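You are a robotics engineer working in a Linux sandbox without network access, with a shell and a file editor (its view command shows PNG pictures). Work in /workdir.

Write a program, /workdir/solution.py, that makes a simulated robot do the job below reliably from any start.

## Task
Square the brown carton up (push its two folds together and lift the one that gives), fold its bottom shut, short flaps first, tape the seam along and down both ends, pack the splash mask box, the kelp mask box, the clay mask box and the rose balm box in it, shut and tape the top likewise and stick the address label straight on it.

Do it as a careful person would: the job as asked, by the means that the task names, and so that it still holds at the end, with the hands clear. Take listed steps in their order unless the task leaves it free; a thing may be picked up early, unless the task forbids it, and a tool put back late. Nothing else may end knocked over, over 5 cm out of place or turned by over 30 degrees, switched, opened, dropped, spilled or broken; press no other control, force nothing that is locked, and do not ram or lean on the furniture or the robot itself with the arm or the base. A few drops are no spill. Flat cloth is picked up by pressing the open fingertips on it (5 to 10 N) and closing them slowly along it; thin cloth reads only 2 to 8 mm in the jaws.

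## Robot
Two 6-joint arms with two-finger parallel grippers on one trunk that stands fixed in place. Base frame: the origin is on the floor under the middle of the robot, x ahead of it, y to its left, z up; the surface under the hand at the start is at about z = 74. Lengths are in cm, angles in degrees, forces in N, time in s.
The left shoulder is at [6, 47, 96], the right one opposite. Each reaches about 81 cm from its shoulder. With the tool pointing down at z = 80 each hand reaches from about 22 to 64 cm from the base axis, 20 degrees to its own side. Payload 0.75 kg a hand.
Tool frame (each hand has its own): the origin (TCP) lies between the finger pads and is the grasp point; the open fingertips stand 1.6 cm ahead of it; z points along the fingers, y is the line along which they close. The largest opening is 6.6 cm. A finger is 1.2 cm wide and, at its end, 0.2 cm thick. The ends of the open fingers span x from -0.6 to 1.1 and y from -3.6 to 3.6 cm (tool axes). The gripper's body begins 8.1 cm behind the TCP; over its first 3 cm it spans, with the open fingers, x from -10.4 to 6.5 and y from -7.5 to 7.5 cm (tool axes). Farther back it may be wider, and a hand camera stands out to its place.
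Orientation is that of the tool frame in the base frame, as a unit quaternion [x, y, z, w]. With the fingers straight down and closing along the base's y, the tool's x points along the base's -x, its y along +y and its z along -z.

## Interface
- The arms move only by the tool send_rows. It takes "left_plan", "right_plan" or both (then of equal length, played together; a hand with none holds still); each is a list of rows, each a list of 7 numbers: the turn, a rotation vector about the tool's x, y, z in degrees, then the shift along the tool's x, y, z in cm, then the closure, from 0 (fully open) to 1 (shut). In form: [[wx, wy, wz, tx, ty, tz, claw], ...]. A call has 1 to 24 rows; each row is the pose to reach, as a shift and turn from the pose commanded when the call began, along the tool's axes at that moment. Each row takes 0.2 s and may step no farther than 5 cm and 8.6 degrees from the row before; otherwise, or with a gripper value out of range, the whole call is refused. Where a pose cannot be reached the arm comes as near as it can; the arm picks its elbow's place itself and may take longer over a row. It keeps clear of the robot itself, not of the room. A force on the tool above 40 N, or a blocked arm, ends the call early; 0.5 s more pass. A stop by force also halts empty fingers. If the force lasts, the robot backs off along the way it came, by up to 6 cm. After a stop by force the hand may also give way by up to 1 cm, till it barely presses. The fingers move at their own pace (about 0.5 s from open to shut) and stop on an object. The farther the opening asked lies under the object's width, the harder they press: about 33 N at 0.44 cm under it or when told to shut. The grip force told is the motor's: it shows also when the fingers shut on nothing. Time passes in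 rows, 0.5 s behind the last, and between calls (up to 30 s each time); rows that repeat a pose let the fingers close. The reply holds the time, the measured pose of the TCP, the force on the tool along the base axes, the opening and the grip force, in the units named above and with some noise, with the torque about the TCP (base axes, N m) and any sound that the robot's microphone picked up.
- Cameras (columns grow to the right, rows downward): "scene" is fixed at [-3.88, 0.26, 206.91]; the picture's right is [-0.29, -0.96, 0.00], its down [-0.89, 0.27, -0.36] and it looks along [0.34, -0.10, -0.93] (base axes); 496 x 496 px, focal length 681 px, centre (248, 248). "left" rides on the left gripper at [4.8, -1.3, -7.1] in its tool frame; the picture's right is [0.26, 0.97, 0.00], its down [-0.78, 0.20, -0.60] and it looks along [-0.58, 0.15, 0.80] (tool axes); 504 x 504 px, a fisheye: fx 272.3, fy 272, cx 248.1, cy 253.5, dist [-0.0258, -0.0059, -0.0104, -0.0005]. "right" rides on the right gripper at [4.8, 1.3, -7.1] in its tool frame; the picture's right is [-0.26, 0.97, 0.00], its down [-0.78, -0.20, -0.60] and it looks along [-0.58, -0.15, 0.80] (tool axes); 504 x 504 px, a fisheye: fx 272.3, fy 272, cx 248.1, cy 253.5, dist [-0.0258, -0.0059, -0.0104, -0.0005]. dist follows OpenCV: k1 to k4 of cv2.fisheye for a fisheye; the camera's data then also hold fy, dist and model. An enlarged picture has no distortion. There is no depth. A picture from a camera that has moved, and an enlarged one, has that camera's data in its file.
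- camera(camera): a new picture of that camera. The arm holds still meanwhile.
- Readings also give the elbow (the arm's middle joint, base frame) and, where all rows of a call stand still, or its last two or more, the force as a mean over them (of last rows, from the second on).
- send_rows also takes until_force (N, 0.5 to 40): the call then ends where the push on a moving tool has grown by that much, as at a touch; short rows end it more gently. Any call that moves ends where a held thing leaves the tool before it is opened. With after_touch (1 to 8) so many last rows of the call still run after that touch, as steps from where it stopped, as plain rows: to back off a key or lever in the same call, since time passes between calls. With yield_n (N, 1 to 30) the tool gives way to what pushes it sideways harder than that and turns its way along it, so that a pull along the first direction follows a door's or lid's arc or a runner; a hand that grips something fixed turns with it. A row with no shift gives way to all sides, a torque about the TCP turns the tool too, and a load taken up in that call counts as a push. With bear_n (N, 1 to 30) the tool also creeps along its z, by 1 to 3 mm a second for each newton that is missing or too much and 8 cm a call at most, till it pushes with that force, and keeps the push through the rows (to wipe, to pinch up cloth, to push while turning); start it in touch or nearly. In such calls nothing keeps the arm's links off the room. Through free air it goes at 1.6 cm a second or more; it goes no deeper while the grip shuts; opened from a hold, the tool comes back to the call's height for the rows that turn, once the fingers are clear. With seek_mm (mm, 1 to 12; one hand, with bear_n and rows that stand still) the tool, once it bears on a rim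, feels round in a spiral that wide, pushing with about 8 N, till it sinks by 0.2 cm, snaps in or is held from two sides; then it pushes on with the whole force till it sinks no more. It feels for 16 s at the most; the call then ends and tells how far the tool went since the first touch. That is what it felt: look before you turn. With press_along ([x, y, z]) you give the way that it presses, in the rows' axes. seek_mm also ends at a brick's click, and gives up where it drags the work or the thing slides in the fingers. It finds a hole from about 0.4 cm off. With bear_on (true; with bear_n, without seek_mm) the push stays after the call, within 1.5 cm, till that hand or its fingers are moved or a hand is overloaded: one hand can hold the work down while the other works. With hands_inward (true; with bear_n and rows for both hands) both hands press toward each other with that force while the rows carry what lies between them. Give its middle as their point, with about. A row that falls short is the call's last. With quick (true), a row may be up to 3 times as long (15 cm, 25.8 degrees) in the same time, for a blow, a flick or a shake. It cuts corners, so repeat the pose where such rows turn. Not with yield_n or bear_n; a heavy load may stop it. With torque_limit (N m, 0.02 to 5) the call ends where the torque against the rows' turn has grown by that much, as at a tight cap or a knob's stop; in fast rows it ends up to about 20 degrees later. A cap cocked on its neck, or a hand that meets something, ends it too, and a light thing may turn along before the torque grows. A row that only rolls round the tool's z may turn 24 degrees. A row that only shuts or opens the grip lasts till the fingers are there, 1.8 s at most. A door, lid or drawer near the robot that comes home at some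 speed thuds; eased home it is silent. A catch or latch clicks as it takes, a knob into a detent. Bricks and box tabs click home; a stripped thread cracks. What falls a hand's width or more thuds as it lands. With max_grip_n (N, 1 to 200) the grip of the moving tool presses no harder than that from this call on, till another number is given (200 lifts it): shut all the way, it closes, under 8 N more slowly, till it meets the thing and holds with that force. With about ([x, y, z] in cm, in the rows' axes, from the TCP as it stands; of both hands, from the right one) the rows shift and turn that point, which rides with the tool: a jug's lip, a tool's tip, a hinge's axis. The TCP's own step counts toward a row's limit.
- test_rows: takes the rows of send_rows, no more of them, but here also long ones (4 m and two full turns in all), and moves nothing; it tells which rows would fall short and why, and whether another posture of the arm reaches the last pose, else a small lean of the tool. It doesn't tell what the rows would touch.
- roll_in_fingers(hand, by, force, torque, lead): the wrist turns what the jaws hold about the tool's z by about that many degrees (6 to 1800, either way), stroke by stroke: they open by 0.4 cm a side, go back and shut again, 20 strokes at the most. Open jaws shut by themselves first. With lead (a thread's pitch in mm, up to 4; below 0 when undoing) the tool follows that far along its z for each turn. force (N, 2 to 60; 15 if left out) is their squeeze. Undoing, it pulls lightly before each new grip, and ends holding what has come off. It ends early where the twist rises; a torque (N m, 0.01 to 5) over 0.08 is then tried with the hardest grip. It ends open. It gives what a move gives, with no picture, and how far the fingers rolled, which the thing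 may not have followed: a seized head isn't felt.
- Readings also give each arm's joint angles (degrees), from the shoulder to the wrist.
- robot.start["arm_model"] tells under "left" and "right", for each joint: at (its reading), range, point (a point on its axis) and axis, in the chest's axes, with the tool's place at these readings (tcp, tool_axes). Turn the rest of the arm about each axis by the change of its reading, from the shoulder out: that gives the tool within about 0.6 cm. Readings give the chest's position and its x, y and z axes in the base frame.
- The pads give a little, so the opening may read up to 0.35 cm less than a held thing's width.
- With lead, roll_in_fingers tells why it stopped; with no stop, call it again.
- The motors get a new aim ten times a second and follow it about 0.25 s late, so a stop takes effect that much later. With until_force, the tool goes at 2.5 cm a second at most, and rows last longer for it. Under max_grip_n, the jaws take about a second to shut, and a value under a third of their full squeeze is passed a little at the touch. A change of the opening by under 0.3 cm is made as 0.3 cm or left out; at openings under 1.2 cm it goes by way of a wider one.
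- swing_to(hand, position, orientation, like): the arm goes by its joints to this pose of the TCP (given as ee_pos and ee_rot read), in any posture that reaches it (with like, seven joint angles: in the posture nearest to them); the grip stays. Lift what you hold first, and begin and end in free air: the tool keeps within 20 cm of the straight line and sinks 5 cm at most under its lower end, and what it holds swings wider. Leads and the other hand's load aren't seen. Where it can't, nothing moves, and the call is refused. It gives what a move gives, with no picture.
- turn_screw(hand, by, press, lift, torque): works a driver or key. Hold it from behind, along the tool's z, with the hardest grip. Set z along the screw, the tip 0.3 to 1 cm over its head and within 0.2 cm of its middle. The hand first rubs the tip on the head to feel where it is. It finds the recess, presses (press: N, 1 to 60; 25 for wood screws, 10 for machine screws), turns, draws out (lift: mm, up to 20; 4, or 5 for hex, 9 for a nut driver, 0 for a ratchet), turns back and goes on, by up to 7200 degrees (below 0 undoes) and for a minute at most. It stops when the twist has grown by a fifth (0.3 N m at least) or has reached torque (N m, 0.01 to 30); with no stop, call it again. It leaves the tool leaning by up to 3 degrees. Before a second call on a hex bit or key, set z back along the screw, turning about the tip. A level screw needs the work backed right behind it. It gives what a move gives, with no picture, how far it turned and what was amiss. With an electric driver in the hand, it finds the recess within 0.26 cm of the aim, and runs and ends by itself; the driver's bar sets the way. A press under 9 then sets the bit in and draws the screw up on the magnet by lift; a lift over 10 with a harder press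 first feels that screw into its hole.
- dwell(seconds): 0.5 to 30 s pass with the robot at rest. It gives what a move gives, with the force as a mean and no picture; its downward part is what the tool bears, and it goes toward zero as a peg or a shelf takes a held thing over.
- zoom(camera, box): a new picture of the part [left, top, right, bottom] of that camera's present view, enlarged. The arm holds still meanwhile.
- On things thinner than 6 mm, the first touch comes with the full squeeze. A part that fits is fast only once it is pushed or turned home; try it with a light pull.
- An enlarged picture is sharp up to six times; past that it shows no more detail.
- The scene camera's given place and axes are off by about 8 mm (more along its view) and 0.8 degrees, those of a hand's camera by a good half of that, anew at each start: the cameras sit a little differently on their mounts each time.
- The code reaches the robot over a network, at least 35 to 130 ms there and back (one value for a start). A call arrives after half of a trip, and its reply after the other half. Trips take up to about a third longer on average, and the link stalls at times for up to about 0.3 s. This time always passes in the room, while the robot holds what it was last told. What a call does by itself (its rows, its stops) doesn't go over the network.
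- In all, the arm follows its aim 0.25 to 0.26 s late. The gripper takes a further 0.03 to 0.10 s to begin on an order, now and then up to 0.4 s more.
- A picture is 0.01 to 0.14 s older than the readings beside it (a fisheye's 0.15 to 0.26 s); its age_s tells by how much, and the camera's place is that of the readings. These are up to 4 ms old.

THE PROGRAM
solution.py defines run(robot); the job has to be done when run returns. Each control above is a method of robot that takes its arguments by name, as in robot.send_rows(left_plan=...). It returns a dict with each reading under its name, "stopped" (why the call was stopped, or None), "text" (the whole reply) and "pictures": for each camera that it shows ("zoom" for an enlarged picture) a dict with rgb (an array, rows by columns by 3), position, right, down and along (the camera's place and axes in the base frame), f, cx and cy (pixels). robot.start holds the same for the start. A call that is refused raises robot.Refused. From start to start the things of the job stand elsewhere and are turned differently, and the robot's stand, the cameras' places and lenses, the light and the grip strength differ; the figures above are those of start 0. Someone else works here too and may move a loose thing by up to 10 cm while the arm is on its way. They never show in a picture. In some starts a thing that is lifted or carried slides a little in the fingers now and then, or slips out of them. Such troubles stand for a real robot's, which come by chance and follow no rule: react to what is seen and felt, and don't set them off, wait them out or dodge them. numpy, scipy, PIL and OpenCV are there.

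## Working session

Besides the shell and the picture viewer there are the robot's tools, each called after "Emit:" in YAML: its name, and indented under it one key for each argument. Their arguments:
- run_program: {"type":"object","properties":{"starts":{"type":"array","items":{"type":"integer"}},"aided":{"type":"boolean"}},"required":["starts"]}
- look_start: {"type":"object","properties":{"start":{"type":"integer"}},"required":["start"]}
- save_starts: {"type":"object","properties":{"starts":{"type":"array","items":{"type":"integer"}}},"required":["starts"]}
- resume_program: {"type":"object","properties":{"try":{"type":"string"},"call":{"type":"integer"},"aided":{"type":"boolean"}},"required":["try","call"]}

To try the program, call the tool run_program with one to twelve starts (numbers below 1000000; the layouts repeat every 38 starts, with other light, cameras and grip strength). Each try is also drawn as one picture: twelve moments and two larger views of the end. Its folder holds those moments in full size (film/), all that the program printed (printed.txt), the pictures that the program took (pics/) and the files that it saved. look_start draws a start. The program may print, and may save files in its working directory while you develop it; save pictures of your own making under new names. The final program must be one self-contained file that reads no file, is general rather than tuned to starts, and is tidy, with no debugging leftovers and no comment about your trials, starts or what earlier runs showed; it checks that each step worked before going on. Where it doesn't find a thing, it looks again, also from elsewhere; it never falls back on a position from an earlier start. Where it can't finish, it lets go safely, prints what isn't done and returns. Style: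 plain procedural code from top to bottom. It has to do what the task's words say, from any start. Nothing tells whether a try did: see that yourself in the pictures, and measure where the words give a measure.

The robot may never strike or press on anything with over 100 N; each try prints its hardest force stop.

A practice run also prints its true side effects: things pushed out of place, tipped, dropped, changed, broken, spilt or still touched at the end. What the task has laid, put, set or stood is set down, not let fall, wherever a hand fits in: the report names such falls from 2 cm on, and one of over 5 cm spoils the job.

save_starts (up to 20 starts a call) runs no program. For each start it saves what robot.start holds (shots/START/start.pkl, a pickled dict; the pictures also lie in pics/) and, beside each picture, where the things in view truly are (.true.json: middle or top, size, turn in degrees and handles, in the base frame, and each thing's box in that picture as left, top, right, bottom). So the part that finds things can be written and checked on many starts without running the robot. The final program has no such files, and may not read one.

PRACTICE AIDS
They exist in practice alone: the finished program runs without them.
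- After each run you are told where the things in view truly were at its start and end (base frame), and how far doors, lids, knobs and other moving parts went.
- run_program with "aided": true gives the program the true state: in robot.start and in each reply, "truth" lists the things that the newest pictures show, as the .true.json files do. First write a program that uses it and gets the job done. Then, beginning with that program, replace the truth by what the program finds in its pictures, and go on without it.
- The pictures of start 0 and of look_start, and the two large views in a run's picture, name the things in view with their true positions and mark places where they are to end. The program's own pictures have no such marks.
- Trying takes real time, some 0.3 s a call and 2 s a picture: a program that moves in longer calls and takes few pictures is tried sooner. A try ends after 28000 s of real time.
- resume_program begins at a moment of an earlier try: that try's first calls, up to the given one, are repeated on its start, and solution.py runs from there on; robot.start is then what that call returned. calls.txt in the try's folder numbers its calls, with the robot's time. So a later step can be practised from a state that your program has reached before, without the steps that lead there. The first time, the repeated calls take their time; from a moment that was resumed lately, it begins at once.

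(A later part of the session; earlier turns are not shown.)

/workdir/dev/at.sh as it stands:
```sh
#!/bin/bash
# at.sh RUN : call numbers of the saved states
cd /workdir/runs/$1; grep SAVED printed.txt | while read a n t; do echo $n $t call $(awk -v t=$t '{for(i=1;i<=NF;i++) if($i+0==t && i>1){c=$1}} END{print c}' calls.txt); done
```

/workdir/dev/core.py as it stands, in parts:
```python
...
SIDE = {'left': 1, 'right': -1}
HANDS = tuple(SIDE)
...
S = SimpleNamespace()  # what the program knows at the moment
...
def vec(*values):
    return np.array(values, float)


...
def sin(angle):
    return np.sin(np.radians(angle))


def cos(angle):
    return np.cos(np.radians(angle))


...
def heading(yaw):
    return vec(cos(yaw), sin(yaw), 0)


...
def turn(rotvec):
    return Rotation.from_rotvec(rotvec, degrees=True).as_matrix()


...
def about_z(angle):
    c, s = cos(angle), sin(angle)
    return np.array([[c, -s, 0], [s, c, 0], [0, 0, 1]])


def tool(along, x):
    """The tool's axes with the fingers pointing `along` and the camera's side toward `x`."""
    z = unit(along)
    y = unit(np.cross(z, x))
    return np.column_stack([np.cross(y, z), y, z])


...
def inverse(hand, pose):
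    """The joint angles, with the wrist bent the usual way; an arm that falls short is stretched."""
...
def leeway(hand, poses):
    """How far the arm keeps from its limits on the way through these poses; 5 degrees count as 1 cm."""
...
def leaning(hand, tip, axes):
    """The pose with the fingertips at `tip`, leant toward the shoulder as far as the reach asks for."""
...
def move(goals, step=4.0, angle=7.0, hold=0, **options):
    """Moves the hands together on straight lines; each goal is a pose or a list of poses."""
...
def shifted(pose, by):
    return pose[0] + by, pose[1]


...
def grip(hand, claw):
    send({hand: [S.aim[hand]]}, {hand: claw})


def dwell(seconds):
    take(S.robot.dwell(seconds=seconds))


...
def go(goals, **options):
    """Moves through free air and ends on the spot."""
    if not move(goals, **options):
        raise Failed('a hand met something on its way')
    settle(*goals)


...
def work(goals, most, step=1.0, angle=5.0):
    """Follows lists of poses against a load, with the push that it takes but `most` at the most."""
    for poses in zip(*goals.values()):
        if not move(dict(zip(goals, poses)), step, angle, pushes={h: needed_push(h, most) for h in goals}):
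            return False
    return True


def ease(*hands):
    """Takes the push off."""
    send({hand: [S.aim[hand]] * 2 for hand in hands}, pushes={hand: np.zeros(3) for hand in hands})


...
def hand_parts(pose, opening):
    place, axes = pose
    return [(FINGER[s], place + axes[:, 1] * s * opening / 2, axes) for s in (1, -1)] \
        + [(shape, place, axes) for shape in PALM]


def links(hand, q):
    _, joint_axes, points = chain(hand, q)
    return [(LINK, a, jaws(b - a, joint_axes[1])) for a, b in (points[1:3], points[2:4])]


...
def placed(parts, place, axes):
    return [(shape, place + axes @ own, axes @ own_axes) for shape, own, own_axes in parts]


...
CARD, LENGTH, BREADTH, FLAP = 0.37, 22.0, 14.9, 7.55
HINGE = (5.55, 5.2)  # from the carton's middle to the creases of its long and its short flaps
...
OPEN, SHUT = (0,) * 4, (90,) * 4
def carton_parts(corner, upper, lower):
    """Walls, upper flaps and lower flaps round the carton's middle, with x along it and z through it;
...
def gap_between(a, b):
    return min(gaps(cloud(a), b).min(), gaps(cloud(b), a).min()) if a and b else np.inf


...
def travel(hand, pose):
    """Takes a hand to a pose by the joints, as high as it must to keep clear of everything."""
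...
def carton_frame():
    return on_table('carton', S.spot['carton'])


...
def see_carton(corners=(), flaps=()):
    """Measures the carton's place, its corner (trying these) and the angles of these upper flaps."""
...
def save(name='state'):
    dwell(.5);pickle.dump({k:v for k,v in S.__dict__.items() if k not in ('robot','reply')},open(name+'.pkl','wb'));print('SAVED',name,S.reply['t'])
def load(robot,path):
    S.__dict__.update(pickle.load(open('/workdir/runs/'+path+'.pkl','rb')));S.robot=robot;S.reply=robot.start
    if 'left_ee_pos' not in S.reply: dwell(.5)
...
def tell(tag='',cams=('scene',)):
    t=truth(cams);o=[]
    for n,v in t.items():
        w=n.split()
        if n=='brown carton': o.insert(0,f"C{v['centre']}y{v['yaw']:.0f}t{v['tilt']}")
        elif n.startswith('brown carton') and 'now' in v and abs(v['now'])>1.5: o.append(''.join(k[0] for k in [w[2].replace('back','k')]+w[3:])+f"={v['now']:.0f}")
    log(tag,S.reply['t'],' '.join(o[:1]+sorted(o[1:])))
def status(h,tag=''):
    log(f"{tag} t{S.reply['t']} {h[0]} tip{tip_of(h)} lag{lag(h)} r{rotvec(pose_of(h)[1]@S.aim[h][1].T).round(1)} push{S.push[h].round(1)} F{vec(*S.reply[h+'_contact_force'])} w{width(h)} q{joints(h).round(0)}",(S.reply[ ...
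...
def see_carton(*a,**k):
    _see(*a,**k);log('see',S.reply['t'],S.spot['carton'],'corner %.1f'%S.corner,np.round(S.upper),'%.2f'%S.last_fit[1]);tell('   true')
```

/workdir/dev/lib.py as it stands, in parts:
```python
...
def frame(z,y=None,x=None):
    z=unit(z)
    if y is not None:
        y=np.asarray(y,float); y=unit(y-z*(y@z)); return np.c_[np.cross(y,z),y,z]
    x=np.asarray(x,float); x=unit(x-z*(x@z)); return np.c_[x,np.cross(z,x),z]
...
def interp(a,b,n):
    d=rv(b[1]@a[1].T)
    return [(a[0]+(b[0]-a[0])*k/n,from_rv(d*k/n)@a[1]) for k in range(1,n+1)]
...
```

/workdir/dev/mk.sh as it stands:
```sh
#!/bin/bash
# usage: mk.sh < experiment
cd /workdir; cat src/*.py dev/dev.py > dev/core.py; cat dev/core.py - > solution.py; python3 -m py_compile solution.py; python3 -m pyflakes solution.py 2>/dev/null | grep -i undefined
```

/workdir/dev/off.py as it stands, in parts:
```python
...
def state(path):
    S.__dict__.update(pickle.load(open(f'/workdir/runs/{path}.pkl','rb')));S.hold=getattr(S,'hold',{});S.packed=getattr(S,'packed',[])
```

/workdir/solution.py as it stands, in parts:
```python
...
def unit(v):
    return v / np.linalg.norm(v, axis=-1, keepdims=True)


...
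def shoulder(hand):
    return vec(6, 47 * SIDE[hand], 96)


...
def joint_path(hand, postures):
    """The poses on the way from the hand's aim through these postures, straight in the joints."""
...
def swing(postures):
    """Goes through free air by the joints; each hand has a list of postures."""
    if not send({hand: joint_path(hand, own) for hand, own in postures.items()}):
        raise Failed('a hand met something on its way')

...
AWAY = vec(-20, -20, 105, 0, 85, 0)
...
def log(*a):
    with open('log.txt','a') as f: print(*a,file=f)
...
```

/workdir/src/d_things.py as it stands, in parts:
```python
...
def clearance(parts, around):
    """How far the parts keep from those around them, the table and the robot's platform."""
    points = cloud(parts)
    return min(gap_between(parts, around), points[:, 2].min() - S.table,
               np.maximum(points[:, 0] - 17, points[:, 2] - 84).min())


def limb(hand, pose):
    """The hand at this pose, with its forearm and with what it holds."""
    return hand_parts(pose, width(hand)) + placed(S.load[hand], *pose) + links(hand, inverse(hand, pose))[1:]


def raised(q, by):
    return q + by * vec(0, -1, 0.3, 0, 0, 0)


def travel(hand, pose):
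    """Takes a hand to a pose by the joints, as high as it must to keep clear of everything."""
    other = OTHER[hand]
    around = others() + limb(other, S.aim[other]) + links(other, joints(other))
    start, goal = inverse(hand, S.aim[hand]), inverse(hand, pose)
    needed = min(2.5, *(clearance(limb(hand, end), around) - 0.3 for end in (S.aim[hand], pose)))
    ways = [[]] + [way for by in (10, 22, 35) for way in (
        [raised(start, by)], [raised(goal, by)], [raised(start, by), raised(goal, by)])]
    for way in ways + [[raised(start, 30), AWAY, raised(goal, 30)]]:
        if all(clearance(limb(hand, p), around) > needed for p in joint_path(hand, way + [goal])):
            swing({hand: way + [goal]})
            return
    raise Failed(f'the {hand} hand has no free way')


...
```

Emit:
resume_program:
  try: "071_start24"
  call: 108
  aided: true

```text
start 24: the program ran to its end; ended at 347 s after 99 calls; force stops 0; side effects: none; picture: runs/074_start24/film.png
truly, at the start (base frame, cm): brown carton middle [46.2, -3.3, 74.2], turned -90.0 degrees; splash mask box middle [47.6, 17.2, 76.3], turned 78.0 degrees; brown carton inside top [41.2, -3.3, 81.8], turned -90.0 degrees; kelp mask box middle [65.0, 14.0, 75.8], turned 129.0 degrees; clay mask box middle [46.6, 33.3, 76.3], turned -170.0 degrees; rose balm box middle [32.3, 23.3, 75.6], turned 86.0 degrees; address label middle [57.7, 27.8, 81.5], turned -90.0 degrees; brown carton front bottom flap middle [36.8, -3.3, 74.2], turned to 0.0 degrees (shut 90.0, open 0.0); brown carton back bottom flap middle [36.8, -18.2, 75.1], turned to 0.0 degrees (shut 90.0, open 0.0); brown carton left bottom flap middle [37.2, 0.3, 74.8], turned to 0.0 degrees (shut 90.0, open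 0.0); brown carton back wall middle [46.2, -18.2, 75.1], turned to 178.0 degrees (shut 90.0, open 0.0); brown carton left wall middle [46.2, 0.3, 74.8], turned to 2.0 degrees (shut 90.0, open 0.0); label feeder middle [60.3, 27.7, 77.7], turned -90.0 degrees; small pink bowl middle [38.2, 51.7, 75.8], turned -90.0 degrees; brown carton front top flap middle [55.6, -3.3, 74.2], turned to 0.0 degrees (shut 90.0, open 0.0); brown carton left top flap middle [55.2, 0.3, 74.8], turned to 0.0 degrees (shut 90.0, open 0.0)
truly, at the end (base frame, cm): brown carton middle [35.9, -15.7, 87.1], turned -37.0 degrees; splash mask box middle [37.9, 32.1, 76.3], turned 121.0 degrees; brown carton inside top [40.6, -9.6, 92.1], turned -37.0 degrees; kelp mask box middle [65.0, 14.0, 75.8], turned 129.0 degrees; clay mask box middle [46.6, 33.3, 76.3], turned -170.0 degrees; rose balm box middle [32.3, 23.3, 75.6], turned 86.0 degrees; address label middle [57.7, 27.8, 81.5], turned -90.0 degrees; brown carton front bottom flap middle [35.9, -15.7, 96.5], turned to 0.1 degrees (shut 90.0, open 0.0); brown carton left bottom flap middle [31.8, -3.0, 96.1], turned to 0.1 degrees (shut 90.0, open 0.0); brown carton back bottom flap middle [45.6, -3.7, 96.5], turned to -1.4 degrees (shut 90.0, open 0.0); brown carton left wall middle [31.8, -3.0, 87.1], turned to 88.0 degrees (shut 90.0, open 0.0); brown carton right bottom flap middle [49.7, -16.5, 96.1], turned to 0.0 degrees (shut 90.0, open 0.0); brown carton back wall middle [45.6, -3.8, 87.1], turned to 92.0 degrees (shut 90.0, open 0.0); brown carton right wall middle [49.7, -16.5, 87.1], turned to 88.0 degrees (shut 90.0, open 0.0); brown carton left top flap middle [31.8, -3.0, 78.2], turned to -0.0 degrees (shut 90.0, open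 0.0); brown carton front top flap middle [36.0, -15.7, 77.8], turned to 0.8 degrees (shut 90.0, open 0.0)
truly, parts that move: brown carton front bottom flap turns from 90 (shut) to 0 (open) degrees: 0 at the start, 0 to 0.1 on the way, 0.1 at the end; brown carton back bottom flap turns from 90 (shut) to 0 (open) degrees: 0 at the start, -4.4 to 0 on the way, -1.4 at the end; brown carton left bottom flap turns from 90 (shut) to 0 (open) degrees: 0 at the start, 0 to 0.1 on the way, 0.1 at the end; brown carton back wall turns from 90 (shut) to 0 (open) degrees: 178 at the start, 45 to 178 on the way, 92 at the end; brown carton left wall turns from 90 (shut) to 0 (open) degrees: 2 at the start, 2 to 135 on the way, 88 at the end; brown carton front top flap turns from 90 (shut) to 0 (open) degrees: 0 at the start, 0 to 0.8 on the way, 0.8 at the end; brown carton left top flap turns from 90 (shut) to 0 (open) degrees: 0 at the start, 0 to 0 on the way, -0 at the end; brown carton back top flap turns from 90 (shut) to 0 (open) degrees: 0 at the start, 0 to 0.2 on the way, 0.2 at the end
SAVED room 228.3
True
SAVED lifted 303.8
SAVED squared 311.1
SAVED stood 346.8
```

```bash
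cd /workdir; cat $(ls -d runs/* | tail -1)/log.txt
```

```text
confirm 205.4 splash True [47.59 17.02 77.65] d [ 0.05 -0.   -0.28] 0.68
confirm 223.8 splash True [ 38.    32.07 119.83] d [ 0.    0.   -0.17] 0.71
confirm 241.1 carton True [ 45.95  -3.49 -90.59] d [0.04 0.03 0.07] 0.57
level {'left': np.float64(0.0533258841037052), 'right': np.float64(-0.06256911963197109)}
out {'left': np.float64(-0.5238844611804332), 'right': np.float64(-0.4843652479168863)}
2 t254.9 l tip[46.23  7.89 74.22] lag[-0.16  0.02 -0.01] r[-0.8 -0.1  0.8] push[ -0.2 -18.    0. ] F[ 2.2 17.4  0.6] w0.0 q[ 37.  48.  79.  30.  42. -73.] 
 t254.9 r tip[ 45.51 -29.78  74.24] lag[ 0.15 -0.07  0.16] r[ 0.1  0.6 -0.5] push[ 0.2 18.  -0.1] F[  1.5 -17.4   1.5] w0.0 q[  11.   34.  108.   42.   41. -110.] 
 254.9 C[46.2, -3.2, 74.3]y-90t1 kw=178 lw=2 rw=2
10 t258.2 l tip[46.16  7.88 74.23] lag[-0.09  0.04 -0.02] r[-0.7  0.2  0.8] push[ -0.2 -18.    0. ] F[ 2.6 15.  -1.3] w0.0 q[ 37.  48.  79.  30.  42. -73.] 
 t258.2 r tip[ 45.22 -29.62  76.29] lag[0.44 0.   0.18] r[ 0.4  1.1 -1. ] push[ 0.2 18.  -1. ] F[  0.7 -17.5  -0.7] w0.0 q[  12.   31.  108.   40.   43. -107.] 
 258.2 C[46.0, -3.3, 74.3]y-90t1 kw=170 lw=10 rw=10
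30 t261.8 l tip[46.08  7.96 74.14] lag[-0.02 -0.04  0.07] r[-0.7  0.1  0.4] push[-0.1 -7.9  0. ] F[1.  6.6 1. ] w0.0 q[ 37.  48.  79.  30.  42. -74.] 
 t261.8 r tip[ 45.64 -27.84  81.36] lag[ 0.06 -0.02 -0.03] r[-0.   0.  -0.4] push[ 0.1  7.9 -1.5] F[-1.3 -8.3 -0.3] w0.0 q[ 14.  25. 106.  35.  47. -99.] 
 261.8 C[46.0, -3.3, 74.3]y-90t0 kw=150 lw=30 rw=30
60 t265.2 l tip[45.89  7.81 74.35] lag[0.17 0.12 0.12] r[ 0.1  0.1 -0.3] push[-0.1 -5.6  0. ] F[ 0.7  5.  -0.5] w0.0 q[  31.   48.   89.   71.   41. -116.] 
 t265.2 r tip[ 45.59 -22.11  87.04] lag[ 0.17 -0.3  -0.25] r[-0.3 -0.   0.1] push[ 0.1  5.6 -2.2] F[-0.6 -3.9  2.2] w0.0 q[ 22.  22.  99.  30.  53. -85.] 
 265.2 C[45.9, -3.4, 74.4]y-90t1 kw=117 lw=63 rw=63
86 t268.0 l tip[45.79  7.8  74.34] lag[0.26 0.12 0.14] r[-0.4  0.4 -0.3] push[-0.  -3.5  0. ] F[-0.4  2.   2.1] w0.0 q[  31.   48.   89.   72.   42. -117.] 
 t268.0 r tip[ 45.8  -15.81  88.95] lag[ 0.02 -0.2  -0.21] r[-0.3 -0.2  0.2] push[ 0.   3.5 -2. ] F[-1.4 -4.3  4.9] w0.0 q[ 29.  25.  89.  27.  56. -74.] 
 268.0 C[45.8, -3.4, 74.5]y-89t2 kw=91 lw=89 rw=89
 t275.6 r tip[45.89 -5.2  83.62] lag[0.04 0.55 0.96] r[-1.8  0.2  0.5] push[ 0.  0. -4.] F[-2.6 -3.3  3.1] w0.0 q[ 40.  41.  71.  23.  54. -61.] 
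 275.6 C[45.7, -2.8, 74.2]y-89t0 kw=45 lw=135 rw=135
see 309.2 [ 45.44  -2.75 -89.18] corner 93.0 [0 0 0 0] 0.56
   true 309.2 C[45.7, -2.5, 74.2]y-89t0 kw=88 lw=92 rw=92
pinched t325.2 l tip[36.65 -0.44 89.78] lag[-0.27  0.46 -0.93] r[-1.6 -0.8 -0. ] push[0. 0. 0.] F[-0.4  2.1  5.3] w0.36 q[  67.   31.  117. -148.   52.   74.] 
 325.2 C[45.8, -2.5, 74.3]y-89t0 kbf=-4 kw=88 lw=92 rw=92
turned t331.8 l tip[44.39 -1.2  98.35] lag[ 0.07 -0.2   0.45] r[-0.   0.5  0.1] push[0. 0. 0.] F[0.3 0.1 0.6] w0.25 q[53. 25. 78. -7. 35. 23.] 
 331.8 C[35.8, -15.1, 90.8]y-37t96 kbf=-2 kw=92 lw=88 rw=88
down t334.2 l tip[44.49 -1.66 96.21] lag[-0.02  0.24 -0.6 ] r[-0.3 -0.4 -0.3] push[0. 0. 0.] F[1.  0.6 2.3] w0.25 q[53. 26. 80. -9. 31. 24.] 
 334.2 C[36.0, -15.4, 88.5]y-37t95 kbf=-2 kw=92 lw=88 rw=88
see 344.4 [ 40.46  -9.93 -37.43] corner 88.0 [ 0. -0. -3.  0.] 0.58
   true 344.4 C[35.9, -15.7, 87.1]y-37t90 kw=92 lw=88 rw=88
```

```bash
cd /workdir; ls runs/055_start*; for r in 053 055 056 064 066; do echo "== $r"; f=$(ls runs/${r}_*/*.py 2>/dev/null | head -1); [ -n "$f" ] && sed -n '/^def run/,$p' $f; done
```

```text
calls.txt
film
film.png
pics
pressed.pkl
printed.txt
solution.py
state.pkl
== 053
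def run(robot):
    load(robot,'/workdir/runs/050_start24/state.pkl')
    mid,M=carton('start');u=unit(M[:,0]*V(1,1,0));n=np.cross(Z,u)
    T={h:frame(-Z+n*.45+s*u*.17,y=-u) for h,s in SIDE.items()}
    def tip(h,a,r,o=.3):
        i=SIDE[h]*u;H=mid-i*11.2+Z*5.2+n*3.5;c,s=np.cos(np.radians(a)),np.sin(np.radians(a))
        return H+r*(Z*c+i*s)+o*(Z*s-i*c)-T[h][:,2]*1.6-T[h][:,0]*.25,T[h]
    def go(seq,**kw): both(*[[tip(h,*s) for s in seq] for h in SIDE],**kw)
    go([(0,10,4),(25,9,0),(55,6)]);settle('left','right')
    def up(): go([(120,4.5),(90,5),(50,5.5),(30,7)],step=2)
    go([(90,5),(120,4.7)],step=1)
    for a,r in ((135,4.6),(150,4.6),(165,4.7),(175,5)):
        go([(a,r)],step=.6,hold=1)
        for h in SIDE: status(h)
        carton(f'at{a}')
        if g.r['stopped']: break
    go([(160,4.7)],step=.6)
    for t in (10,30,60):
        for k in range(max(1,t//30)): take(robot.dwell(seconds=min(t,30)))
        carton('held');up();carton('rest')
        if t<60: go([(90,5),(120,4.7),(160,4.7)],step=1)
    go([(0,10,4)]);take(robot.dwell(seconds=30));carton('rest30')
    save()
== 055
def run(robot):
    load(robot,'/workdir/runs/054_start24/turned.pkl')
    mid,M=carton('free');d=unit(-M[:,0]*V(1,1,0));n=np.cross(d,Z)
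    T={'left':frame(-Z-d*.55-n*.15,y=n),'right':frame(-Z+n*.45,y=n)}
    def tip(h,a,r,o=.4):
        i=-SIDE[h]*n;H=mid-i*7.6+Z*5.55;c,s=np.cos(np.radians(a)),np.sin(np.radians(a))
        return H+r*(Z*c+i*s)+o*(Z*s-i*c)-T[h][:,2]*1.6-T[h][:,0]*.25,T[h]
    for h in SIDE:
        T[h]=best(h,tip(h,0,9,3)[0],[T[h],T[h]@FLIP])[0]
    def go(seq,**kw): return both(*[[tip(h,*s) for s in seq] for h in SIDE],**kw)
    go([(0,10,4),(0,5.7,2)]);settle('left','right');go([(0,5.7,.5)])
    for a0,a1 in ((0,30),(30,60),(60,90),(90,98)):
        ok=servo([{h:tip(h,a,np.interp(a,[50,90],[5.7,5])) for h in SIDE} for a in np.linspace(a0,a1,5)[1:]],13)
        for h in SIDE: status(h,str(g.push[h]))
        carton(f'at{a1}')
        if not ok or g.ang.get('bf',90)<a1-45: return
    save('pressed')
    take(robot.dwell(seconds=30))
    relax('left','right')
    go([(a,np.interp(a,[50,90],[5.7,5])) for a in np.linspace(90,20,7)],step=2)
    go([(20,10,2)])
    mid,M=carton('rest')
    move('right',V(36,-35,108),down(0),claw=0)
    Tl=frame(-Z-d*.6,y=n);Tl=best('left',mid+Z*8,[Tl,Tl@FLIP])[0]
    top=mid+Z*5.75;p=top+d*6-Tl[:,2]*1.6
    move('left',p+Z*8,Tl,claw=0);settle('left');pic('left')
    for z in (5,4,3,2,1,.3,-.3,-.5):
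        F=correct('left',22);send({'left':route('left',[(p+Z*z,Tl)],1)},push={'left':F});status('left',str(g.push['left']))
    carton('held',('scene','left'))
    save()
== 056
def run(robot):
    load(robot,'/workdir/runs/055_start24/state.pkl')
    h='right';g.K=rot(Y,-32)@DOWN@FLIP;g.GP=V(-5.6,-1.7,-.7)
    M=rot(Z,10);p=V(48.6,-44.4,76.9)+M@g.GP;T=M@g.K
    print([q.round(0) for q in ik(h,p,T)],[q.round(0) for q in ik(h,p+Z*20,T)],joints(h))
    q=ik(h,p+Z*14,T)[0];send({h:jpath(h,joints(h),q)});status(h)
    goto(h,p-T[:,2]*5);goto(h,p,step=1.5);status(h);pic('right');grip(h,1);status(h)
    move(h,p+Z*16,step=2,push={h:Z*4});gun('lifted')
    mid,C=carton('c',('scene','left'));d=unit(-C[:,0]*V(1,1,0));top=mid+Z*5.75
    pp=gpose(top-d*17+Z*2,d,0);q=ik(h,*pp)[0];print(q)
    move(h,p+Z*26,step=3)
    send({h:jpath(h,joints(h),q,3,5)});status(h);gun_fit('hung')
    goto(h,*gpose(top-d*15.5-Z*5,d,0),step=2);gun_fit('pre');goto(h,*gpose(top-d*14.5-Z*5,d,0),step=2);status(h)
    c,M=gun('pre2');print('roller in carton frame',(c+M@RP-top)@d,(c+M@RP-top)@np.cross(d,Z),(c+M@RP-top)[2])
    pic('left');c=pic('scene');zoom_at(c,'scene',top-d*8,18)
    g.top=top;g.d=d;save()
== 064
def run(robot):
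    load(robot,'/workdir/runs/063_start24/state.pkl')
    h='right';top,d=g.top,g.d;n=np.cross(d,Z);L='left'
    P=lambda s,z,lean=0:gpose(top+d*s+Z*z,d,lean)
    T2=frame(-Z-n*.9,y=d)
    p=top+n*5.2-d*4+Z*1.0
    move(L,p+Z*5+n*4,T2,claw=1);move(L,p+Z*1,step=1);move(L,p,push={L:-Z*12},step=.5);status(L);carton('held');pic('left')
    W=[(4,.9,10),(6,.9,15),(8,.9,20),(10,.9,30),(12,.9,40),(12.6,-2,45),(12.6,-7,45),(12.6,-7,25)]
    for w in W: print(w,P(*w)[0],near_ik(h,*P(*w),joints(h)))
    print(test(h,[P(*w) for w in W])['text'])
    save()
== 066
def run(robot):
    load(robot,'/workdir/runs/065_start24/state.pkl')
    h='right';top,d=g.top,g.d;n=np.cross(d,Z);L='left'
    shift(h,V(0,-8,10));move(h,V(35,-55,100));move(h,V(35,-55,96));grip(h,0);shift(h,Z*10)
    for e,tg in ((top-d*24-n*4+Z*4,top-d*11-Z*2),(top-d*14-n*3+Z*12,top-d*10)):
        p,T=cam_pose(h,e,tg,Z)
        print(p,[q.round(0) for q in ik(h,p,T)])
        if not ik(h,p,T):
            p,T=cam_pose(h,e,tg,n);print(p,[q.round(0) for q in ik(h,p,T)])
        if not ik(h,p,T):
            p,T=cam_pose(h,e,tg,-Z);print(p,[q.round(0) for q in ik(h,p,T)])
        jmove(h,p+Z*8,T);move(h,p,T);c=pic(h);zoom_at(c,h,tg,8)
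```

```bash
cd /workdir; for r in 064 065 066; do echo "== $r"; cut -c1-220 runs/${r}_*/printed.txt | head -40; done; cat dev/tape_util.py
```

```text
== 064
UNREACHABLE left [43.98 -0.1  99.26]
UNREACHABLE left [44.76 -0.48 99.21]
UNREACHABLE left [45.54 -0.86 99.15]
UNREACHABLE left [46.32 -1.24 99.1 ]
UNREACHABLE left [47.1  -1.62 99.04]
UNREACHABLE left [47.88 -2.   98.99]
UNREACHABLE left [48.66 -2.38 98.93]
UNREACHABLE left [49.44 -2.75 98.88]
  ! 552.2 {'left hand out of reach, approached as far as the arm can': 'row 9 (row 9: the arm is stretched; short by 0.7 cm and 4.0 degrees)'}
UNREACHABLE left [49.1  -3.33 98.21]
UNREACHABLE left [48.76 -3.9  97.54]
UNREACHABLE left [48.42 -4.47 96.88]
UNREACHABLE left [48.08 -5.05 96.21]
UNREACHABLE left [47.74 -5.62 95.54]
UNREACHABLE left [47.4  -6.19 94.88]
UNREACHABLE left [47.4  -6.19 94.38]
UNREACHABLE left [47.4  -6.19 93.88]
 t555.1 l p[43.72 -1.24 94.79] e[-3.68  4.95  0.91] r[  9.2 -37.7 -35.7] F[-6.   7.4  7.9] w0.0 g23.1 q[48. 52. 30. 13. 86. 64.] 
held 555.1 mid [41.2 -8.7 87.1] u [ 0.86 -0.52 -0.  ] v [-0.  0. -1.] th 88.2 bf=90 bk=90 bl=90 br=90 tk=0 tl=0 
(4, 0.9, 10) [ 38.37  -5.36 113.47] [54.48  6.63 77.67 -7.72 53.29 -8.05]
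(6, 0.9, 15) [ 35.17  -3.46 113.37] [ 61.77   6.35  78.87 -18.43  53.84   0.46]
(8, 0.9, 20) [ 31.99  -1.57 113.13] [ 68.9    7.29  78.95 -28.41  56.07   8.25]
(10, 0.9, 30) [ 27.43   1.14 112.21] [ 79.31  11.08  77.89 -43.46  61.8   17.76]
(12, 0.9, 40) [ 23.05   3.74 110.73] [ 88.    17.27  74.87 -54.8   69.05  23.24]
(12.6, -2, 45) [ 21.29   4.79 106.9 ] [ 91.23  21.31  77.87 -60.94  69.74  29.4 ]
(12.6, -7, 45) [ 21.29   4.79 101.9 ] [ 91.23  23.63  84.03 -64.02  65.81  37.52]
(12.6, -7, 25) [ 26.6    1.64 104.85] [ 79.1   12.17  89.26 -45.03  51.17  29.05]
every row is in reach
SAVED state 555.1
== 065
 t556.1 l p[41.57 -2.55 94.84] e[0.19 0.07 0.96] r[-0.5 -0.5 -0.3] F[ 0.7  1.8 19.5] w0.0 g23.4 q[42. 50. 42. 42. 81. 96.] 
held 556.1 mid [41.2 -8.7 87.1] u [ 0.86 -0.52 -0.  ] v [ 0.  0. -1.] th 88.2 bf=90 bk=90 bl=90 br=90 tk=0 
  ! 558.0 {'heard': 'rip'}
(4, 0.9, 10) 558.0 roller [ 2.48 -0.56  1.1 ] lean 12.7 skew [ 0.2 -2.5  0.7] F [ 1.6 -0.1  8.4] e [ 0.05 -0.29  0.96]
(6, 0.9, 15) 560.0 roller [ 3.63 -0.81  1.09] lean 19.4 skew [ 1.4 -2.8  2. ] F [ 1.4  0.1 10.8] e [ 0.13 -0.43  0.86]
  ! 562.0 {'heard': 'rip'}
(8, 0.9, 20) 562.0 roller [ 3.94 -0.9   1.16] lean 30.6 skew [ 1.7 -3.5  7.4] F [2.  0.4 9.4] e [0.08 0.08 0.08]
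(10, 0.9, 30) 564.4 roller [ 5.67 -1.31  1.24] lean 41.2 skew [ 1.4 -3.8  8.2] F [ 1.3 -2.   6.6] e [ 0.27  0.01 -0.51]
SAVED s10 564.4
  ! 566.7 {'heard': 'rip'}
[11.2  1.  38. ] 566.7 roller [ 7.47 -1.41  1.17] lean 48.7 skew [ 0.9 -3.8  7.9] F [ 1.2 -2.5  2.7] e [-0.15  0.13 -1.  ]
  ! 568.5 {'heard': 'rip'}
[12.   0.7 42. ] 568.5 roller [ 8.36 -1.56  1.21] lean 52.7 skew [ 0.5 -3.9  8.1] F [ 0.4 -2.5 -0.5] e [-0.18  0.1  -0.86]
[12.4  0.  45. ] 570.0 roller [ 8.75 -1.34  1.01] lean 55.5 skew [ 0.8 -3.9  7.4] F [-0.4 -2.2  2. ] e [-0.02  0.09 -0.48]
[12.4 -2.  45. ] 571.8 roller [ 8.32 -1.54  1.16] lean 58.7 skew [-2.4 -6.7  9. ] F [-0.6  1.6  8.4] e [-0.33  0.41  0.81]
[12.4 -4.  45. ] 573.4 roller [ 6.73 -4.17  1.48] lean 64.9 skew [-14.  -13.7  13.9] F [0.1 1.4 8.3] e [-0.14  0.26  0.55]
[12.4 -6.  45. ] 574.9 roller [ 5.71 -5.17  1.54] lean 70.5 skew [-16.7 -16.9  17.5] F [-0.4  2.7 13.3] e [-0.02  0.08  0.66]
[12.4 -7.5 45. ] 576.3 roller [ 5.16 -6.49  1.63] lean 75.6 skew [-17.5 -20.7  21. ] F [-1.4  3.  13.4] e [0.15 0.06 0.3 ]
b 576.3 mid [41.  -8.9 87.1] u [ 0.86 -0.52  0.  ] v [-0. -0. -1.] th 88.2 bf=90 bk=90 bl=90 br=90 
SAVED down 576.3
l38 577.9 roller [ 3.92 -7.33  1.78] lean 68.7 skew [-18.5 -22.9  22.3] F [-1.1  3.  11.1] e [ 0.32 -0.13  0.93]
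l32 579.1 roller [ 3.2  -7.67  1.78] lean 62.7 skew [-19.7 -24.8  22.5] F [-1.1  4.7 12.5] e [ 0.1  -0.05  1.36]
l26 580.2 roller [ 2.4  -8.36  1.83] lean 55.9 skew [-21.2 -27.3  22.1] F [-0.3  4.2 16.3] e [ 0.1  -0.04  1.92]
  ! 581.4 {'heard': 'snap'}
l20 581.4 roller [ 13.32 -14.97  -4.07] lean 23.7 skew [ -1.8 -41.5  -3.1] F [-1.6  0.6 -5.2] e [ 0.66 -0.99 -0.62]
c 581.4 mid [41.1 -8.9 87.1] u [ 0.86 -0.52 -0.  ] v [-0. -0. -1.] th 88.2 bf=90 bk=90 bl=90 br=90 
SAVED state 581.4
== 066
[ 54.47 -18.39  93.62] []
[ 54.74 -18.25  93.44] [array([ 11.,  44.,  76.,  80.,  77., 117.]), array([  11.,   44.,   76., -100.,  -77.,  -63.])]
[ 50.41 -15.06  96.98] [array([17., 42., 63., 59., 87., 61.]), array([  17.,   42.,   63., -121.,  -87., -119.])]
def where(tag,cams=('scene','right','left')):
    for cam in cams:
        pic(cam);t=things().get('red tape gun')
        if t: break
    c,M=gun_frame(t);r=c+M@RP-g.top;M0=ori('right')@g.K.T
    print(tag,g.r['t'],'roller',V(r@g.d,r@np.cross(g.d,Z),r[2]),'lean',np.degrees(np.arctan2(M[2,1],-M[2,0])).round(1),'skew',rv(M0.T@M).round(1),'F',force('right'),'e',pos('right')-g.des['right'][0])
```

```bash
cd /workdir; cat > src/g_flaps.py <<'E'


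# ---------------------------------------------------------------- folding flaps

def flap_pose(frame, hand, k, angle, radius, off, tilt, flare=0, back=0):
    """The fingertips `off` outside flap k, which stands at that angle, and `back` toward the hand's
    end of the carton; the hand leans by `tilt` toward that end and by `flare` toward its side."""
    s, inward = SIDE[hand], heading(90 + 90 * k)
    crease = HINGE[k % 2] * Z - inward * ((BREADTH, LENGTH)[k % 2] + CARD) / 2
    tip = crease + radius * (cos(angle) * Z + sin(angle) * inward) + off * (sin(angle) * Z - cos(angle) * inward)
    axes = turn(-s * flare * X) @ tool(s * sin(tilt) * X - cos(tilt) * Z, s * X)
    return leaning(hand, frame[0] + frame[1] @ (tip - s * back * X), frame[1] @ axes)


def spreading_way(frame, hand, last):
    arc = [(a, 5.6, -0.55 - max(0, 1 + a / 27)) for a in np.linspace(0, last, 2 - int(last / 7))]
    return [flap_pose(frame, hand, 1 + SIDE[hand], a, radius, off, 28, max(0, -a - 40) / 2, 2.5)
            for a, radius, off in [(0, 11, -3.5), (0, 5.6, -3)] + arc]


def short_way(frame, hand):
    arc = [(a, np.interp(a, (40, 110), (5.7, 4.7)), 0.9) for a in np.linspace(0, 148, 17)]
    return [flap_pose(frame, hand, 2 + SIDE[hand], *spot, 10) for spot in [(0, 11, 3), (0, 5.7, 2.5)] + arc]


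def long_way(frame, hand, first):
    arc = [(a, np.interp(a, (50, 90), (5.7, 5)), 0.45) for a in np.linspace(first, 98, 17)]
    return [flap_pose(frame, hand, 1 + SIDE[hand], *spot, *LONG[hand]) for spot in [(first, 11, 3), (first, 5.7, 2)] + arc]


LONG = {'left': (30, 12, 1.5), 'right': (15, 25, 1.5)}


def bend(ways, most, seconds):
    """Bends two opposite flaps at once, holds them so that the creases set, and lets them go."""
    for hand in HANDS:
        grip(hand, 1)
        travel(hand, ways[hand][0])
    go({hand: way[1] for hand, way in ways.items()}, step=2)
    done = work({hand: way[2:] + way[-1:] for hand, way in ways.items()}, most)
    status('left','bent');status('right');tell()
    if done and seconds:
        dwell(seconds)
    ease(*HANDS)
    if done:
        move({hand: way[-3:len(way) // 2:-2] for hand, way in ways.items()}, step=2)
    move({hand: shifted(S.aim[hand], (ways[hand][0][0][2] - S.aim[hand][0][2]) * Z) for hand in HANDS}, step=2)
E
cat > /tmp/t.py <<'E'
exec(open('/workdir/dev/off.py').read())
state('074_start24/stood')
def chk(name,ways,upper,F,z):
    L=min(leeway(h,ways[h]) for h in HANDS)
    gg=min(gap_between(hand_parts(a,0)+links('left',inverse('left',a)),hand_parts(b,0)+links('right',inverse('right',b))) for a,b in zip(ways['left'],ways['right']))
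    o=[]
    for h in HANDS:
        g=[]
        for i,p in enumerate(ways[h]):
            parts=placed(carton_parts(90,upper(i),OPEN),*F)
            g.append(gap_between(hand_parts(p,0)[2:],parts))
        o.append(min(g))
    print(name,'lee',[round(leeway(h,ways[h]),1) for h in HANDS],'hands %.1f'%gg,'body',np.round(o,1),'tilt',[max(round(float(np.degrees(np.arccos(-p[1][2,2])))) for p in ways[h]) for h in HANDS])
for W in [(40.5,-9.9,-37),(43,-9,-30),(38,-7,-30),(45,-7,-30),(45,-5,-45),(41,-5,-45)]:
  for z,last,first in ((13.1,-37,-15),(5.7,-80,-40)):
    F=vec(*W[:2],S.table+z),about_z(W[2]);print(W,z)
    w={h:spreading_way(F,h,last) for h in HANDS};A=np.r_[0,0,np.linspace(0,last,len(w['left'])-2)]
    chk(' spread',w,lambda i:(A[i],0,A[i],0),F,z)
    w={h:short_way(F,h) for h in HANDS};B=np.r_[0,0,np.linspace(0,142,17)]
    chk(' short ',w,lambda i:(first,B[i],first,B[i]),F,z)
    w={h:long_way(F,h,first) for h in HANDS};C=np.r_[first,first,np.linspace(first,90,17)]
    chk(' long  ',w,lambda i:(C[i],88,C[i],88),F,z)
E
python3 /tmp/t.py | sed 's/np.float64//g'
```

```text
(40.5, -9.9, -37) 13.1
 spread lee [(2.8), (4.2)] hands 2.4 body [2.8 2.8] tilt [32, 28]
 short  lee [2.5, 2.6] hands 3.6 body [1.3 1.3] tilt [16, 13]
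 long   lee [(1.0), (7.6)] hands 1.3 body [2.8 3.8] tilt [32, 29]
(40.5, -9.9, -37) 5.7
 spread lee [-10, (6.7)] hands 2.3 body [2.3 2.3] tilt [34, 34]
 short  lee [2.6, 2.6] hands 3.2 body [2.4 2.4] tilt [11, 10]
 long   lee [(-0.8), (5.5)] hands 1.3 body [2.4 3.8] tilt [32, 29]
(43, -9, -30) 13.1
 spread lee [2.6, 2.8] hands 3.3 body [2.8 2.8] tilt [33, 28]
 short  lee [2.5, 2.5] hands 3.6 body [1.  0.9] tilt [18, 21]
 long   lee [(2.5), (9.1)] hands 1.3 body [2.8 3.8] tilt [32, 29]
(43, -9, -30) 5.7
 spread lee [(-0.4), 3.5] hands 2.3 body [2.3 2.3] tilt [34, 34]
 short  lee [2.6, 2.5] hands 3.4 body [2.4 2.4] tilt [14, 14]
 long   lee [(1.0), (7.1)] hands 1.3 body [2.4 3.8] tilt [32, 29]
(38, -7, -30) 13.1
 spread lee [4.4, 3.3] hands 2.3 body [2.8 2.8] tilt [28, 28]
 short  lee [3.2, 2.5] hands 3.0 body [1.3 1.3] tilt [10, 15]
 long   lee [(3.1), (8.0)] hands 1.3 body [2.8 3.8] tilt [32, 29]
(38, -7, -30) 5.7
 spread lee [(-0.5), (6.2)] hands 2.3 body [2.3 2.3] tilt [34, 34]
 short  lee [(5.2), 2.5] hands 3.0 body [2.4 2.4] tilt [10, 10]
 long   lee [(1.4), (6.0)] hands 1.3 body [2.4 3.8] tilt [32, 29]
(45, -7, -30) 13.1
 spread lee [2.7, 2.6] hands 3.8 body [2.8 2.8] tilt [32, 28]
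 short  lee [2.6, 0.6] hands 2.8 body [ 1.2 -0.2] tilt [17, 22]
 long   lee [(1.7), (8.5)] hands 1.3 body [2.8 3.8] tilt [32, 29]
(45, -7, -30) 5.7
 spread lee [-10, 2.5] hands 2.8 body [2.3 2.3] tilt [34, 34]
 short  lee [2.5, 2.5] hands 2.6 body [2.4 1.7] tilt [12, 20]
 long   lee [(0.0), (7.4)] hands 1.3 body [2.4 3.8] tilt [32, 29]
(45, -5, -45) 13.1
 spread lee [-10, 2.7] hands 3.0 body [2.8 2.8] tilt [28, 29]
 short  lee [(0.9), 2.5] hands 2.8 body [1.3 0.4] tilt [11, 22]
 long   lee [-10, (7.6)] hands 1.3 body [2.8 3.8] tilt [32, 29]
(45, -5, -45) 5.7
 spread lee [-10, 3.2] hands 2.3 body [2.3 2.3] tilt [34, 34]
 short  lee [(1.0), 2.5] hands 3.0 body [2.4 2.3] tilt [10, 15]
 long   lee [(-0.6), (4.8)] hands 1.3 body [2.4 3.8] tilt [32, 29]
(41, -5, -45) 13.1
 spread lee [(-0.6), 3.3] hands 2.3 body [2.8 2.8] tilt [28, 28]
 short  lee [(1.7), 2.5] hands 3.0 body [1.3 1.3] tilt [10, 16]
 long   lee [-10, (6.7)] hands 1.3 body [2.8 3.8] tilt [32, 29]
(41, -5, -45) 5.7
 spread lee [-10, 6.3] hands 2.3 body [2.3 2.3] tilt [34, 34]
 short  lee [(1.8), 2.6] hands 3.0 body [2.4 2.4] tilt [10, 10]
 long   lee [-10, (4.1)] hands 1.3 body [2.4 3.8] tilt [32, 29]
```

```bash
cd /workdir; python3 - <<'E'
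s=open('src/g_flaps.py').read()
s=s.replace("tool(s * sin(tilt) * X - cos(tilt) * Z, s * X)","tool(s * sin(tilt) * X - cos(tilt) * Z, X if k == 3 else -X)")
open('src/g_flaps.py','w').write(s)
E
python3 /tmp/t.py | sed 's/np.float64//g'
```

```text
(40.5, -9.9, -37) 13.1
 spread lee [2.8, (4.2)] hands 2.4 body [2.3 2.8] tilt [33, 28]
 short  lee [2.5, 2.6] hands 3.6 body [1.3 1.3] tilt [16, 13]
 long   lee [4.6, (7.6)] hands 1.3 body [2.1 3.8] tilt [32, 29]
(40.5, -9.9, -37) 5.7
 spread lee [3.8, (6.7)] hands 2.4 body [1.9 2.3] tilt [34, 34]
 short  lee [2.6, 2.6] hands 3.2 body [2.4 2.4] tilt [11, 10]
 long   lee [(5.0), (5.5)] hands 1.3 body [1.6 3.8] tilt [32, 29]
(43, -9, -30) 13.1
 spread lee [2.5, 2.8] hands 2.4 body [2.3 2.8] tilt [34, 28]
 short  lee [2.5, 2.5] hands 3.6 body [1.  0.9] tilt [18, 21]
 long   lee [4.4, (9.1)] hands 1.3 body [2.1 3.8] tilt [32, 29]
(43, -9, -30) 5.7
 spread lee [3.1, 3.5] hands 2.4 body [1.9 2.3] tilt [34, 34]
 short  lee [2.6, 2.5] hands 3.4 body [2.4 2.4] tilt [14, 14]
 long   lee [(4.9), (7.1)] hands 1.3 body [1.6 3.8] tilt [32, 29]
(38, -7, -30) 13.1
 spread lee [4.0, 3.3] hands 2.4 body [2.3 2.8] tilt [28, 28]
 short  lee [3.2, 2.5] hands 3.0 body [1.3 1.3] tilt [10, 15]
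 long   lee [(6.0), (8.0)] hands 1.3 body [2.1 3.8] tilt [32, 29]
(38, -7, -30) 5.7
 spread lee [(3.0), (6.2)] hands 2.4 body [1.9 2.3] tilt [34, 34]
 short  lee [(5.2), 2.5] hands 3.0 body [2.4 2.4] tilt [10, 10]
 long   lee [(3.6), (6.0)] hands 1.3 body [1.6 3.8] tilt [32, 29]
(45, -7, -30) 13.1
 spread lee [2.7, 2.6] hands 2.1 body [2.3 2.8] tilt [33, 28]
 short  lee [2.6, 0.6] hands 2.8 body [ 1.2 -0.2] tilt [17, 22]
 long   lee [4.8, (8.5)] hands 1.3 body [2.1 3.8] tilt [32, 29]
(45, -7, -30) 5.7
 spread lee [3.7, 2.5] hands 2.2 body [1.9 2.3] tilt [34, 34]
 short  lee [2.5, 2.5] hands 2.6 body [2.4 1.7] tilt [12, 20]
 long   lee [(5.0), (7.4)] hands 1.3 body [1.6 3.8] tilt [32, 29]
(45, -5, -45) 13.1
 spread lee [2.8, 2.7] hands 2.4 body [2.3 2.8] tilt [30, 29]
 short  lee [(0.9), 2.5] hands 2.8 body [1.3 0.4] tilt [11, 22]
 long   lee [2.6, (7.6)] hands 1.3 body [2.1 3.8] tilt [33, 29]
(45, -5, -45) 5.7
 spread lee [5.0, 3.2] hands 2.4 body [1.9 2.3] tilt [34, 34]
 short  lee [(1.0), 2.5] hands 3.0 body [2.4 2.3] tilt [10, 15]
 long   lee [(5.2), (4.8)] hands 1.3 body [1.6 3.8] tilt [32, 29]
(41, -5, -45) 13.1
 spread lee [4.2, 3.3] hands 2.4 body [2.3 2.8] tilt [28, 28]
 short  lee [(1.7), 2.5] hands 3.0 body [1.3 1.3] tilt [10, 16]
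 long   lee [5.1, (6.7)] hands 1.3 body [2.1 3.8] tilt [32, 29]
(41, -5, -45) 5.7
 spread lee [(6.0), 6.3] hands 2.4 body [1.9 2.3] tilt [34, 34]
 short  lee [(1.8), 2.6] hands 3.0 body [2.4 2.4] tilt [10, 10]
 long   lee [(4.2), (4.1)] hands 1.3 body [1.6 3.8] tilt [32, 29]
```

```bash
cd /workdir; head -3 runs/074_start24/calls.txt | cut -c1-150; tail -2 runs/074_start24/calls.txt | cut -c1-150; dev/at.sh 074_start24
dev/mk.sh <<'E'
def run(robot):
    load(robot,'074_start24/stood')
    bend({h:spreading_way(carton_frame(),h,-37) for h in HANDS},13,0)
    see_carton(flaps=(0,2));save('spread')
    bend({h:short_way(carton_frame(),h) for h in HANDS},12,30)
    S.upper[1]=S.upper[3]=88
    see_carton(flaps=range(4));save('short')
    bend({h:long_way(carton_frame(),h,min(S.upper[0],S.upper[2])) for h in HANDS},14,30)
    see_carton(flaps=(0,2));save('long')
E
```

```text
1 4.2 s send_rows
2 4.3 s camera
3 4.5 s zoom
206 345.7 s camera
207 346.8 s dwell
room 228.3 call 132
lifted 303.8 call 175
squared 311.1 call 183
stood 346.8 call 207
```

Emit:
resume_program:
  try: "074_start24"
  call: 207
  aided: true

```text
start 24: the program crashed; ended at 351 s after 3 calls; force stops 0; side effects: none; picture: runs/075_start24/film.png
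truly, at the start (base frame, cm): brown carton middle [46.2, -3.3, 74.2], turned -90.0 degrees; splash mask box middle [47.6, 17.2, 76.3], turned 78.0 degrees; brown carton inside top [41.2, -3.3, 81.8], turned -90.0 degrees; kelp mask box middle [65.0, 14.0, 75.8], turned 129.0 degrees; clay mask box middle [46.6, 33.3, 76.3], turned -170.0 degrees; rose balm box middle [32.3, 23.3, 75.6], turned 86.0 degrees; address label middle [57.7, 27.8, 81.5], turned -90.0 degrees; brown carton front bottom flap middle [36.8, -3.3, 74.2], turned to 0.0 degrees (shut 90.0, open 0.0); brown carton back bottom flap middle [36.8, -18.2, 75.1], turned to 0.0 degrees (shut 90.0, open 0.0); brown carton left bottom flap middle [37.2, 0.3, 74.8], turned to 0.0 degrees (shut 90.0, open 0.0); brown carton back wall middle [46.2, -18.2, 75.1], turned to 178.0 degrees (shut 90.0, open 0.0); brown carton left wall middle [46.2, 0.3, 74.8], turned to 2.0 degrees (shut 90.0, open 0.0); label feeder middle [60.3, 27.7, 77.7], turned -90.0 degrees; small pink bowl middle [38.2, 51.7, 75.8], turned -90.0 degrees; brown carton front top flap middle [55.6, -3.3, 74.2], turned to 0.0 degrees (shut 90.0, open 0.0); brown carton left top flap middle [55.2, 0.3, 74.8], turned to 0.0 degrees (shut 90.0, open 0.0)
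truly, at the end (base frame, cm): brown carton middle [35.9, -15.7, 87.1], turned -37.0 degrees; splash mask box middle [37.9, 32.1, 76.3], turned 121.0 degrees; brown carton inside top [40.6, -9.6, 92.1], turned -37.0 degrees; kelp mask box middle [65.0, 14.0, 75.8], turned 129.0 degrees; clay mask box middle [46.6, 33.3, 76.3], turned -170.0 degrees; rose balm box middle [32.3, 23.3, 75.6], turned 86.0 degrees; address label middle [57.7, 27.8, 81.5], turned -90.0 degrees; brown carton back bottom flap middle [45.6, -3.7, 96.5], turned to -1.4 degrees (shut 90.0, open 0.0); brown carton left bottom flap middle [31.8, -3.0, 96.1], turned to 0.1 degrees (shut 90.0, open 0.0); brown carton front bottom flap middle [35.9, -15.7, 96.5], turned to 0.1 degrees (shut 90.0, open 0.0); brown carton right bottom flap middle [49.7, -16.5, 96.1], turned to 0.0 degrees (shut 90.0, open 0.0); brown carton back wall middle [45.6, -3.8, 87.1], turned to 92.0 degrees (shut 90.0, open 0.0); brown carton left wall middle [31.8, -3.0, 87.1], turned to 88.0 degrees (shut 90.0, open 0.0); brown carton right wall middle [49.7, -16.5, 87.1], turned to 88.0 degrees (shut 90.0, open 0.0); brown carton left top flap middle [31.8, -3.0, 78.2], turned to -0.0 degrees (shut 90.0, open 0.0); brown carton front top flap middle [36.0, -15.7, 77.8], turned to 0.8 degrees (shut 90.0, open 0.0)
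truly, parts that move: brown carton front bottom flap turns from 90 (shut) to 0 (open) degrees: 0 at the start, 0 to 0.1 on the way, 0.1 at the end; brown carton back bottom flap turns from 90 (shut) to 0 (open) degrees: 0 at the start, -4.4 to 0 on the way, -1.4 at the end; brown carton left bottom flap turns from 90 (shut) to 0 (open) degrees: 0 at the start, 0 to 0.1 on the way, 0.1 at the end; brown carton back wall turns from 90 (shut) to 0 (open) degrees: 178 at the start, 45 to 178 on the way, 92 at the end; brown carton left wall turns from 90 (shut) to 0 (open) degrees: 2 at the start, 2 to 135 on the way, 88 at the end; brown carton front top flap turns from 90 (shut) to 0 (open) degrees: 0 at the start, 0 to 0.8 on the way, 0.8 at the end; brown carton left top flap turns from 90 (shut) to 0 (open) degrees: 0 at the start, 0 to 0 on the way, -0 at the end; brown carton back top flap turns from 90 (shut) to 0 (open) degrees: 0 at the start, 0 to 0.2 on the way, 0.2 at the end
Traceback (most recent call last):
  File "solution.py", line 1429, in run
    bend({h:spreading_way(carton_frame(),h,-37) for h in HANDS},13,0)
    ~~~~^^^^^^^^^^^^^^^^^^^^^^^^^^^^^^^^^^^^^^^^^^^^^^^^^^^^^^^^^^^^^
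  File "solution.py", line 1376, in bend
    travel(hand, ways[hand][0])
    ~~~~~~^^^^^^^^^^^^^^^^^^^^^
  File "solution.py", line 928, in travel
    raise Failed(f'the {hand} hand has no free way')
<run_path>.Failed: the right hand has no free way
```

```bash
cd /workdir; r=$(ls -d runs/* | tail -1); cat $r/log.txt; dev/at.sh $(basename $r)
```

```text
cat: runs/075_start24/log.txt: No such file or directory
```

```bash
cd /workdir; python3 - <<'E'
s=open('src/g_flaps.py').read()
s=s.replace("""    for hand in HANDS:
        grip(hand, 1)
        travel(hand, ways[hand][0])
    go({hand: way[1] for hand, way in ways.items()}, step=2)
""","""    for hand in HANDS:
        grip(hand, 1)
        travel(hand, aside(hand, ways[hand][0]))
    go({hand: way[:2] for hand, way in ways.items()}, step=2.5)
""")
s=s.replace("""    move({hand: shifted(S.aim[hand], (ways[hand][0][0][2] - S.aim[hand][0][2]) * Z) for hand in HANDS}, step=2)
""","""    above = {hand: shifted(S.aim[hand], (ways[hand][0][0][2] - S.aim[hand][0][2]) * Z) for hand in HANDS}
    move({hand: [pose, aside(hand, pose)] for hand, pose in above.items()}, step=2.5)
""")
s=s.replace("def bend(",'''def aside(hand, pose):
    return shifted(pose, 7 * unit((shoulder(hand) - pose[0]) * vec(1, 1, 0)) + Z)


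def bend(''')
open('src/g_flaps.py','w').write(s)
s=open('src/d_things.py').read()
s=s.replace("""    for way in ways + [[raised(start, 30), AWAY, raised(goal, 30)]]:
        if all(clearance(limb(hand, p), around) > needed for p in joint_path(hand, way + [goal])):
            swing({hand: way + [goal]})
            return
""","""    for least in (needed, min(needed, 0.8)):
        for way in ways + [[raised(start, 30), AWAY, raised(goal, 30)]]:
            if all(clearance(limb(hand, p), around) > least for p in joint_path(hand, way + [goal])):
                swing({hand: way + [goal]})
                return
""")
open('src/d_things.py','w').write(s)
E
sed -n '/^def run/,$p' solution.py > /tmp/run.py; dev/mk.sh < /tmp/run.py
cat > dev/l.sh <<'E'
#!/bin/bash
cd /workdir; r=${1:-$(ls -d runs/* | tail -1)}; cat $r/log.txt | sed 's/np.float64//g; s/  */ /g; s/\[ /[/g'; dev/at.sh $(basename $r); tail -1 $r/calls.txt
E
chmod +x dev/l.sh
```

```text
(no output)
```

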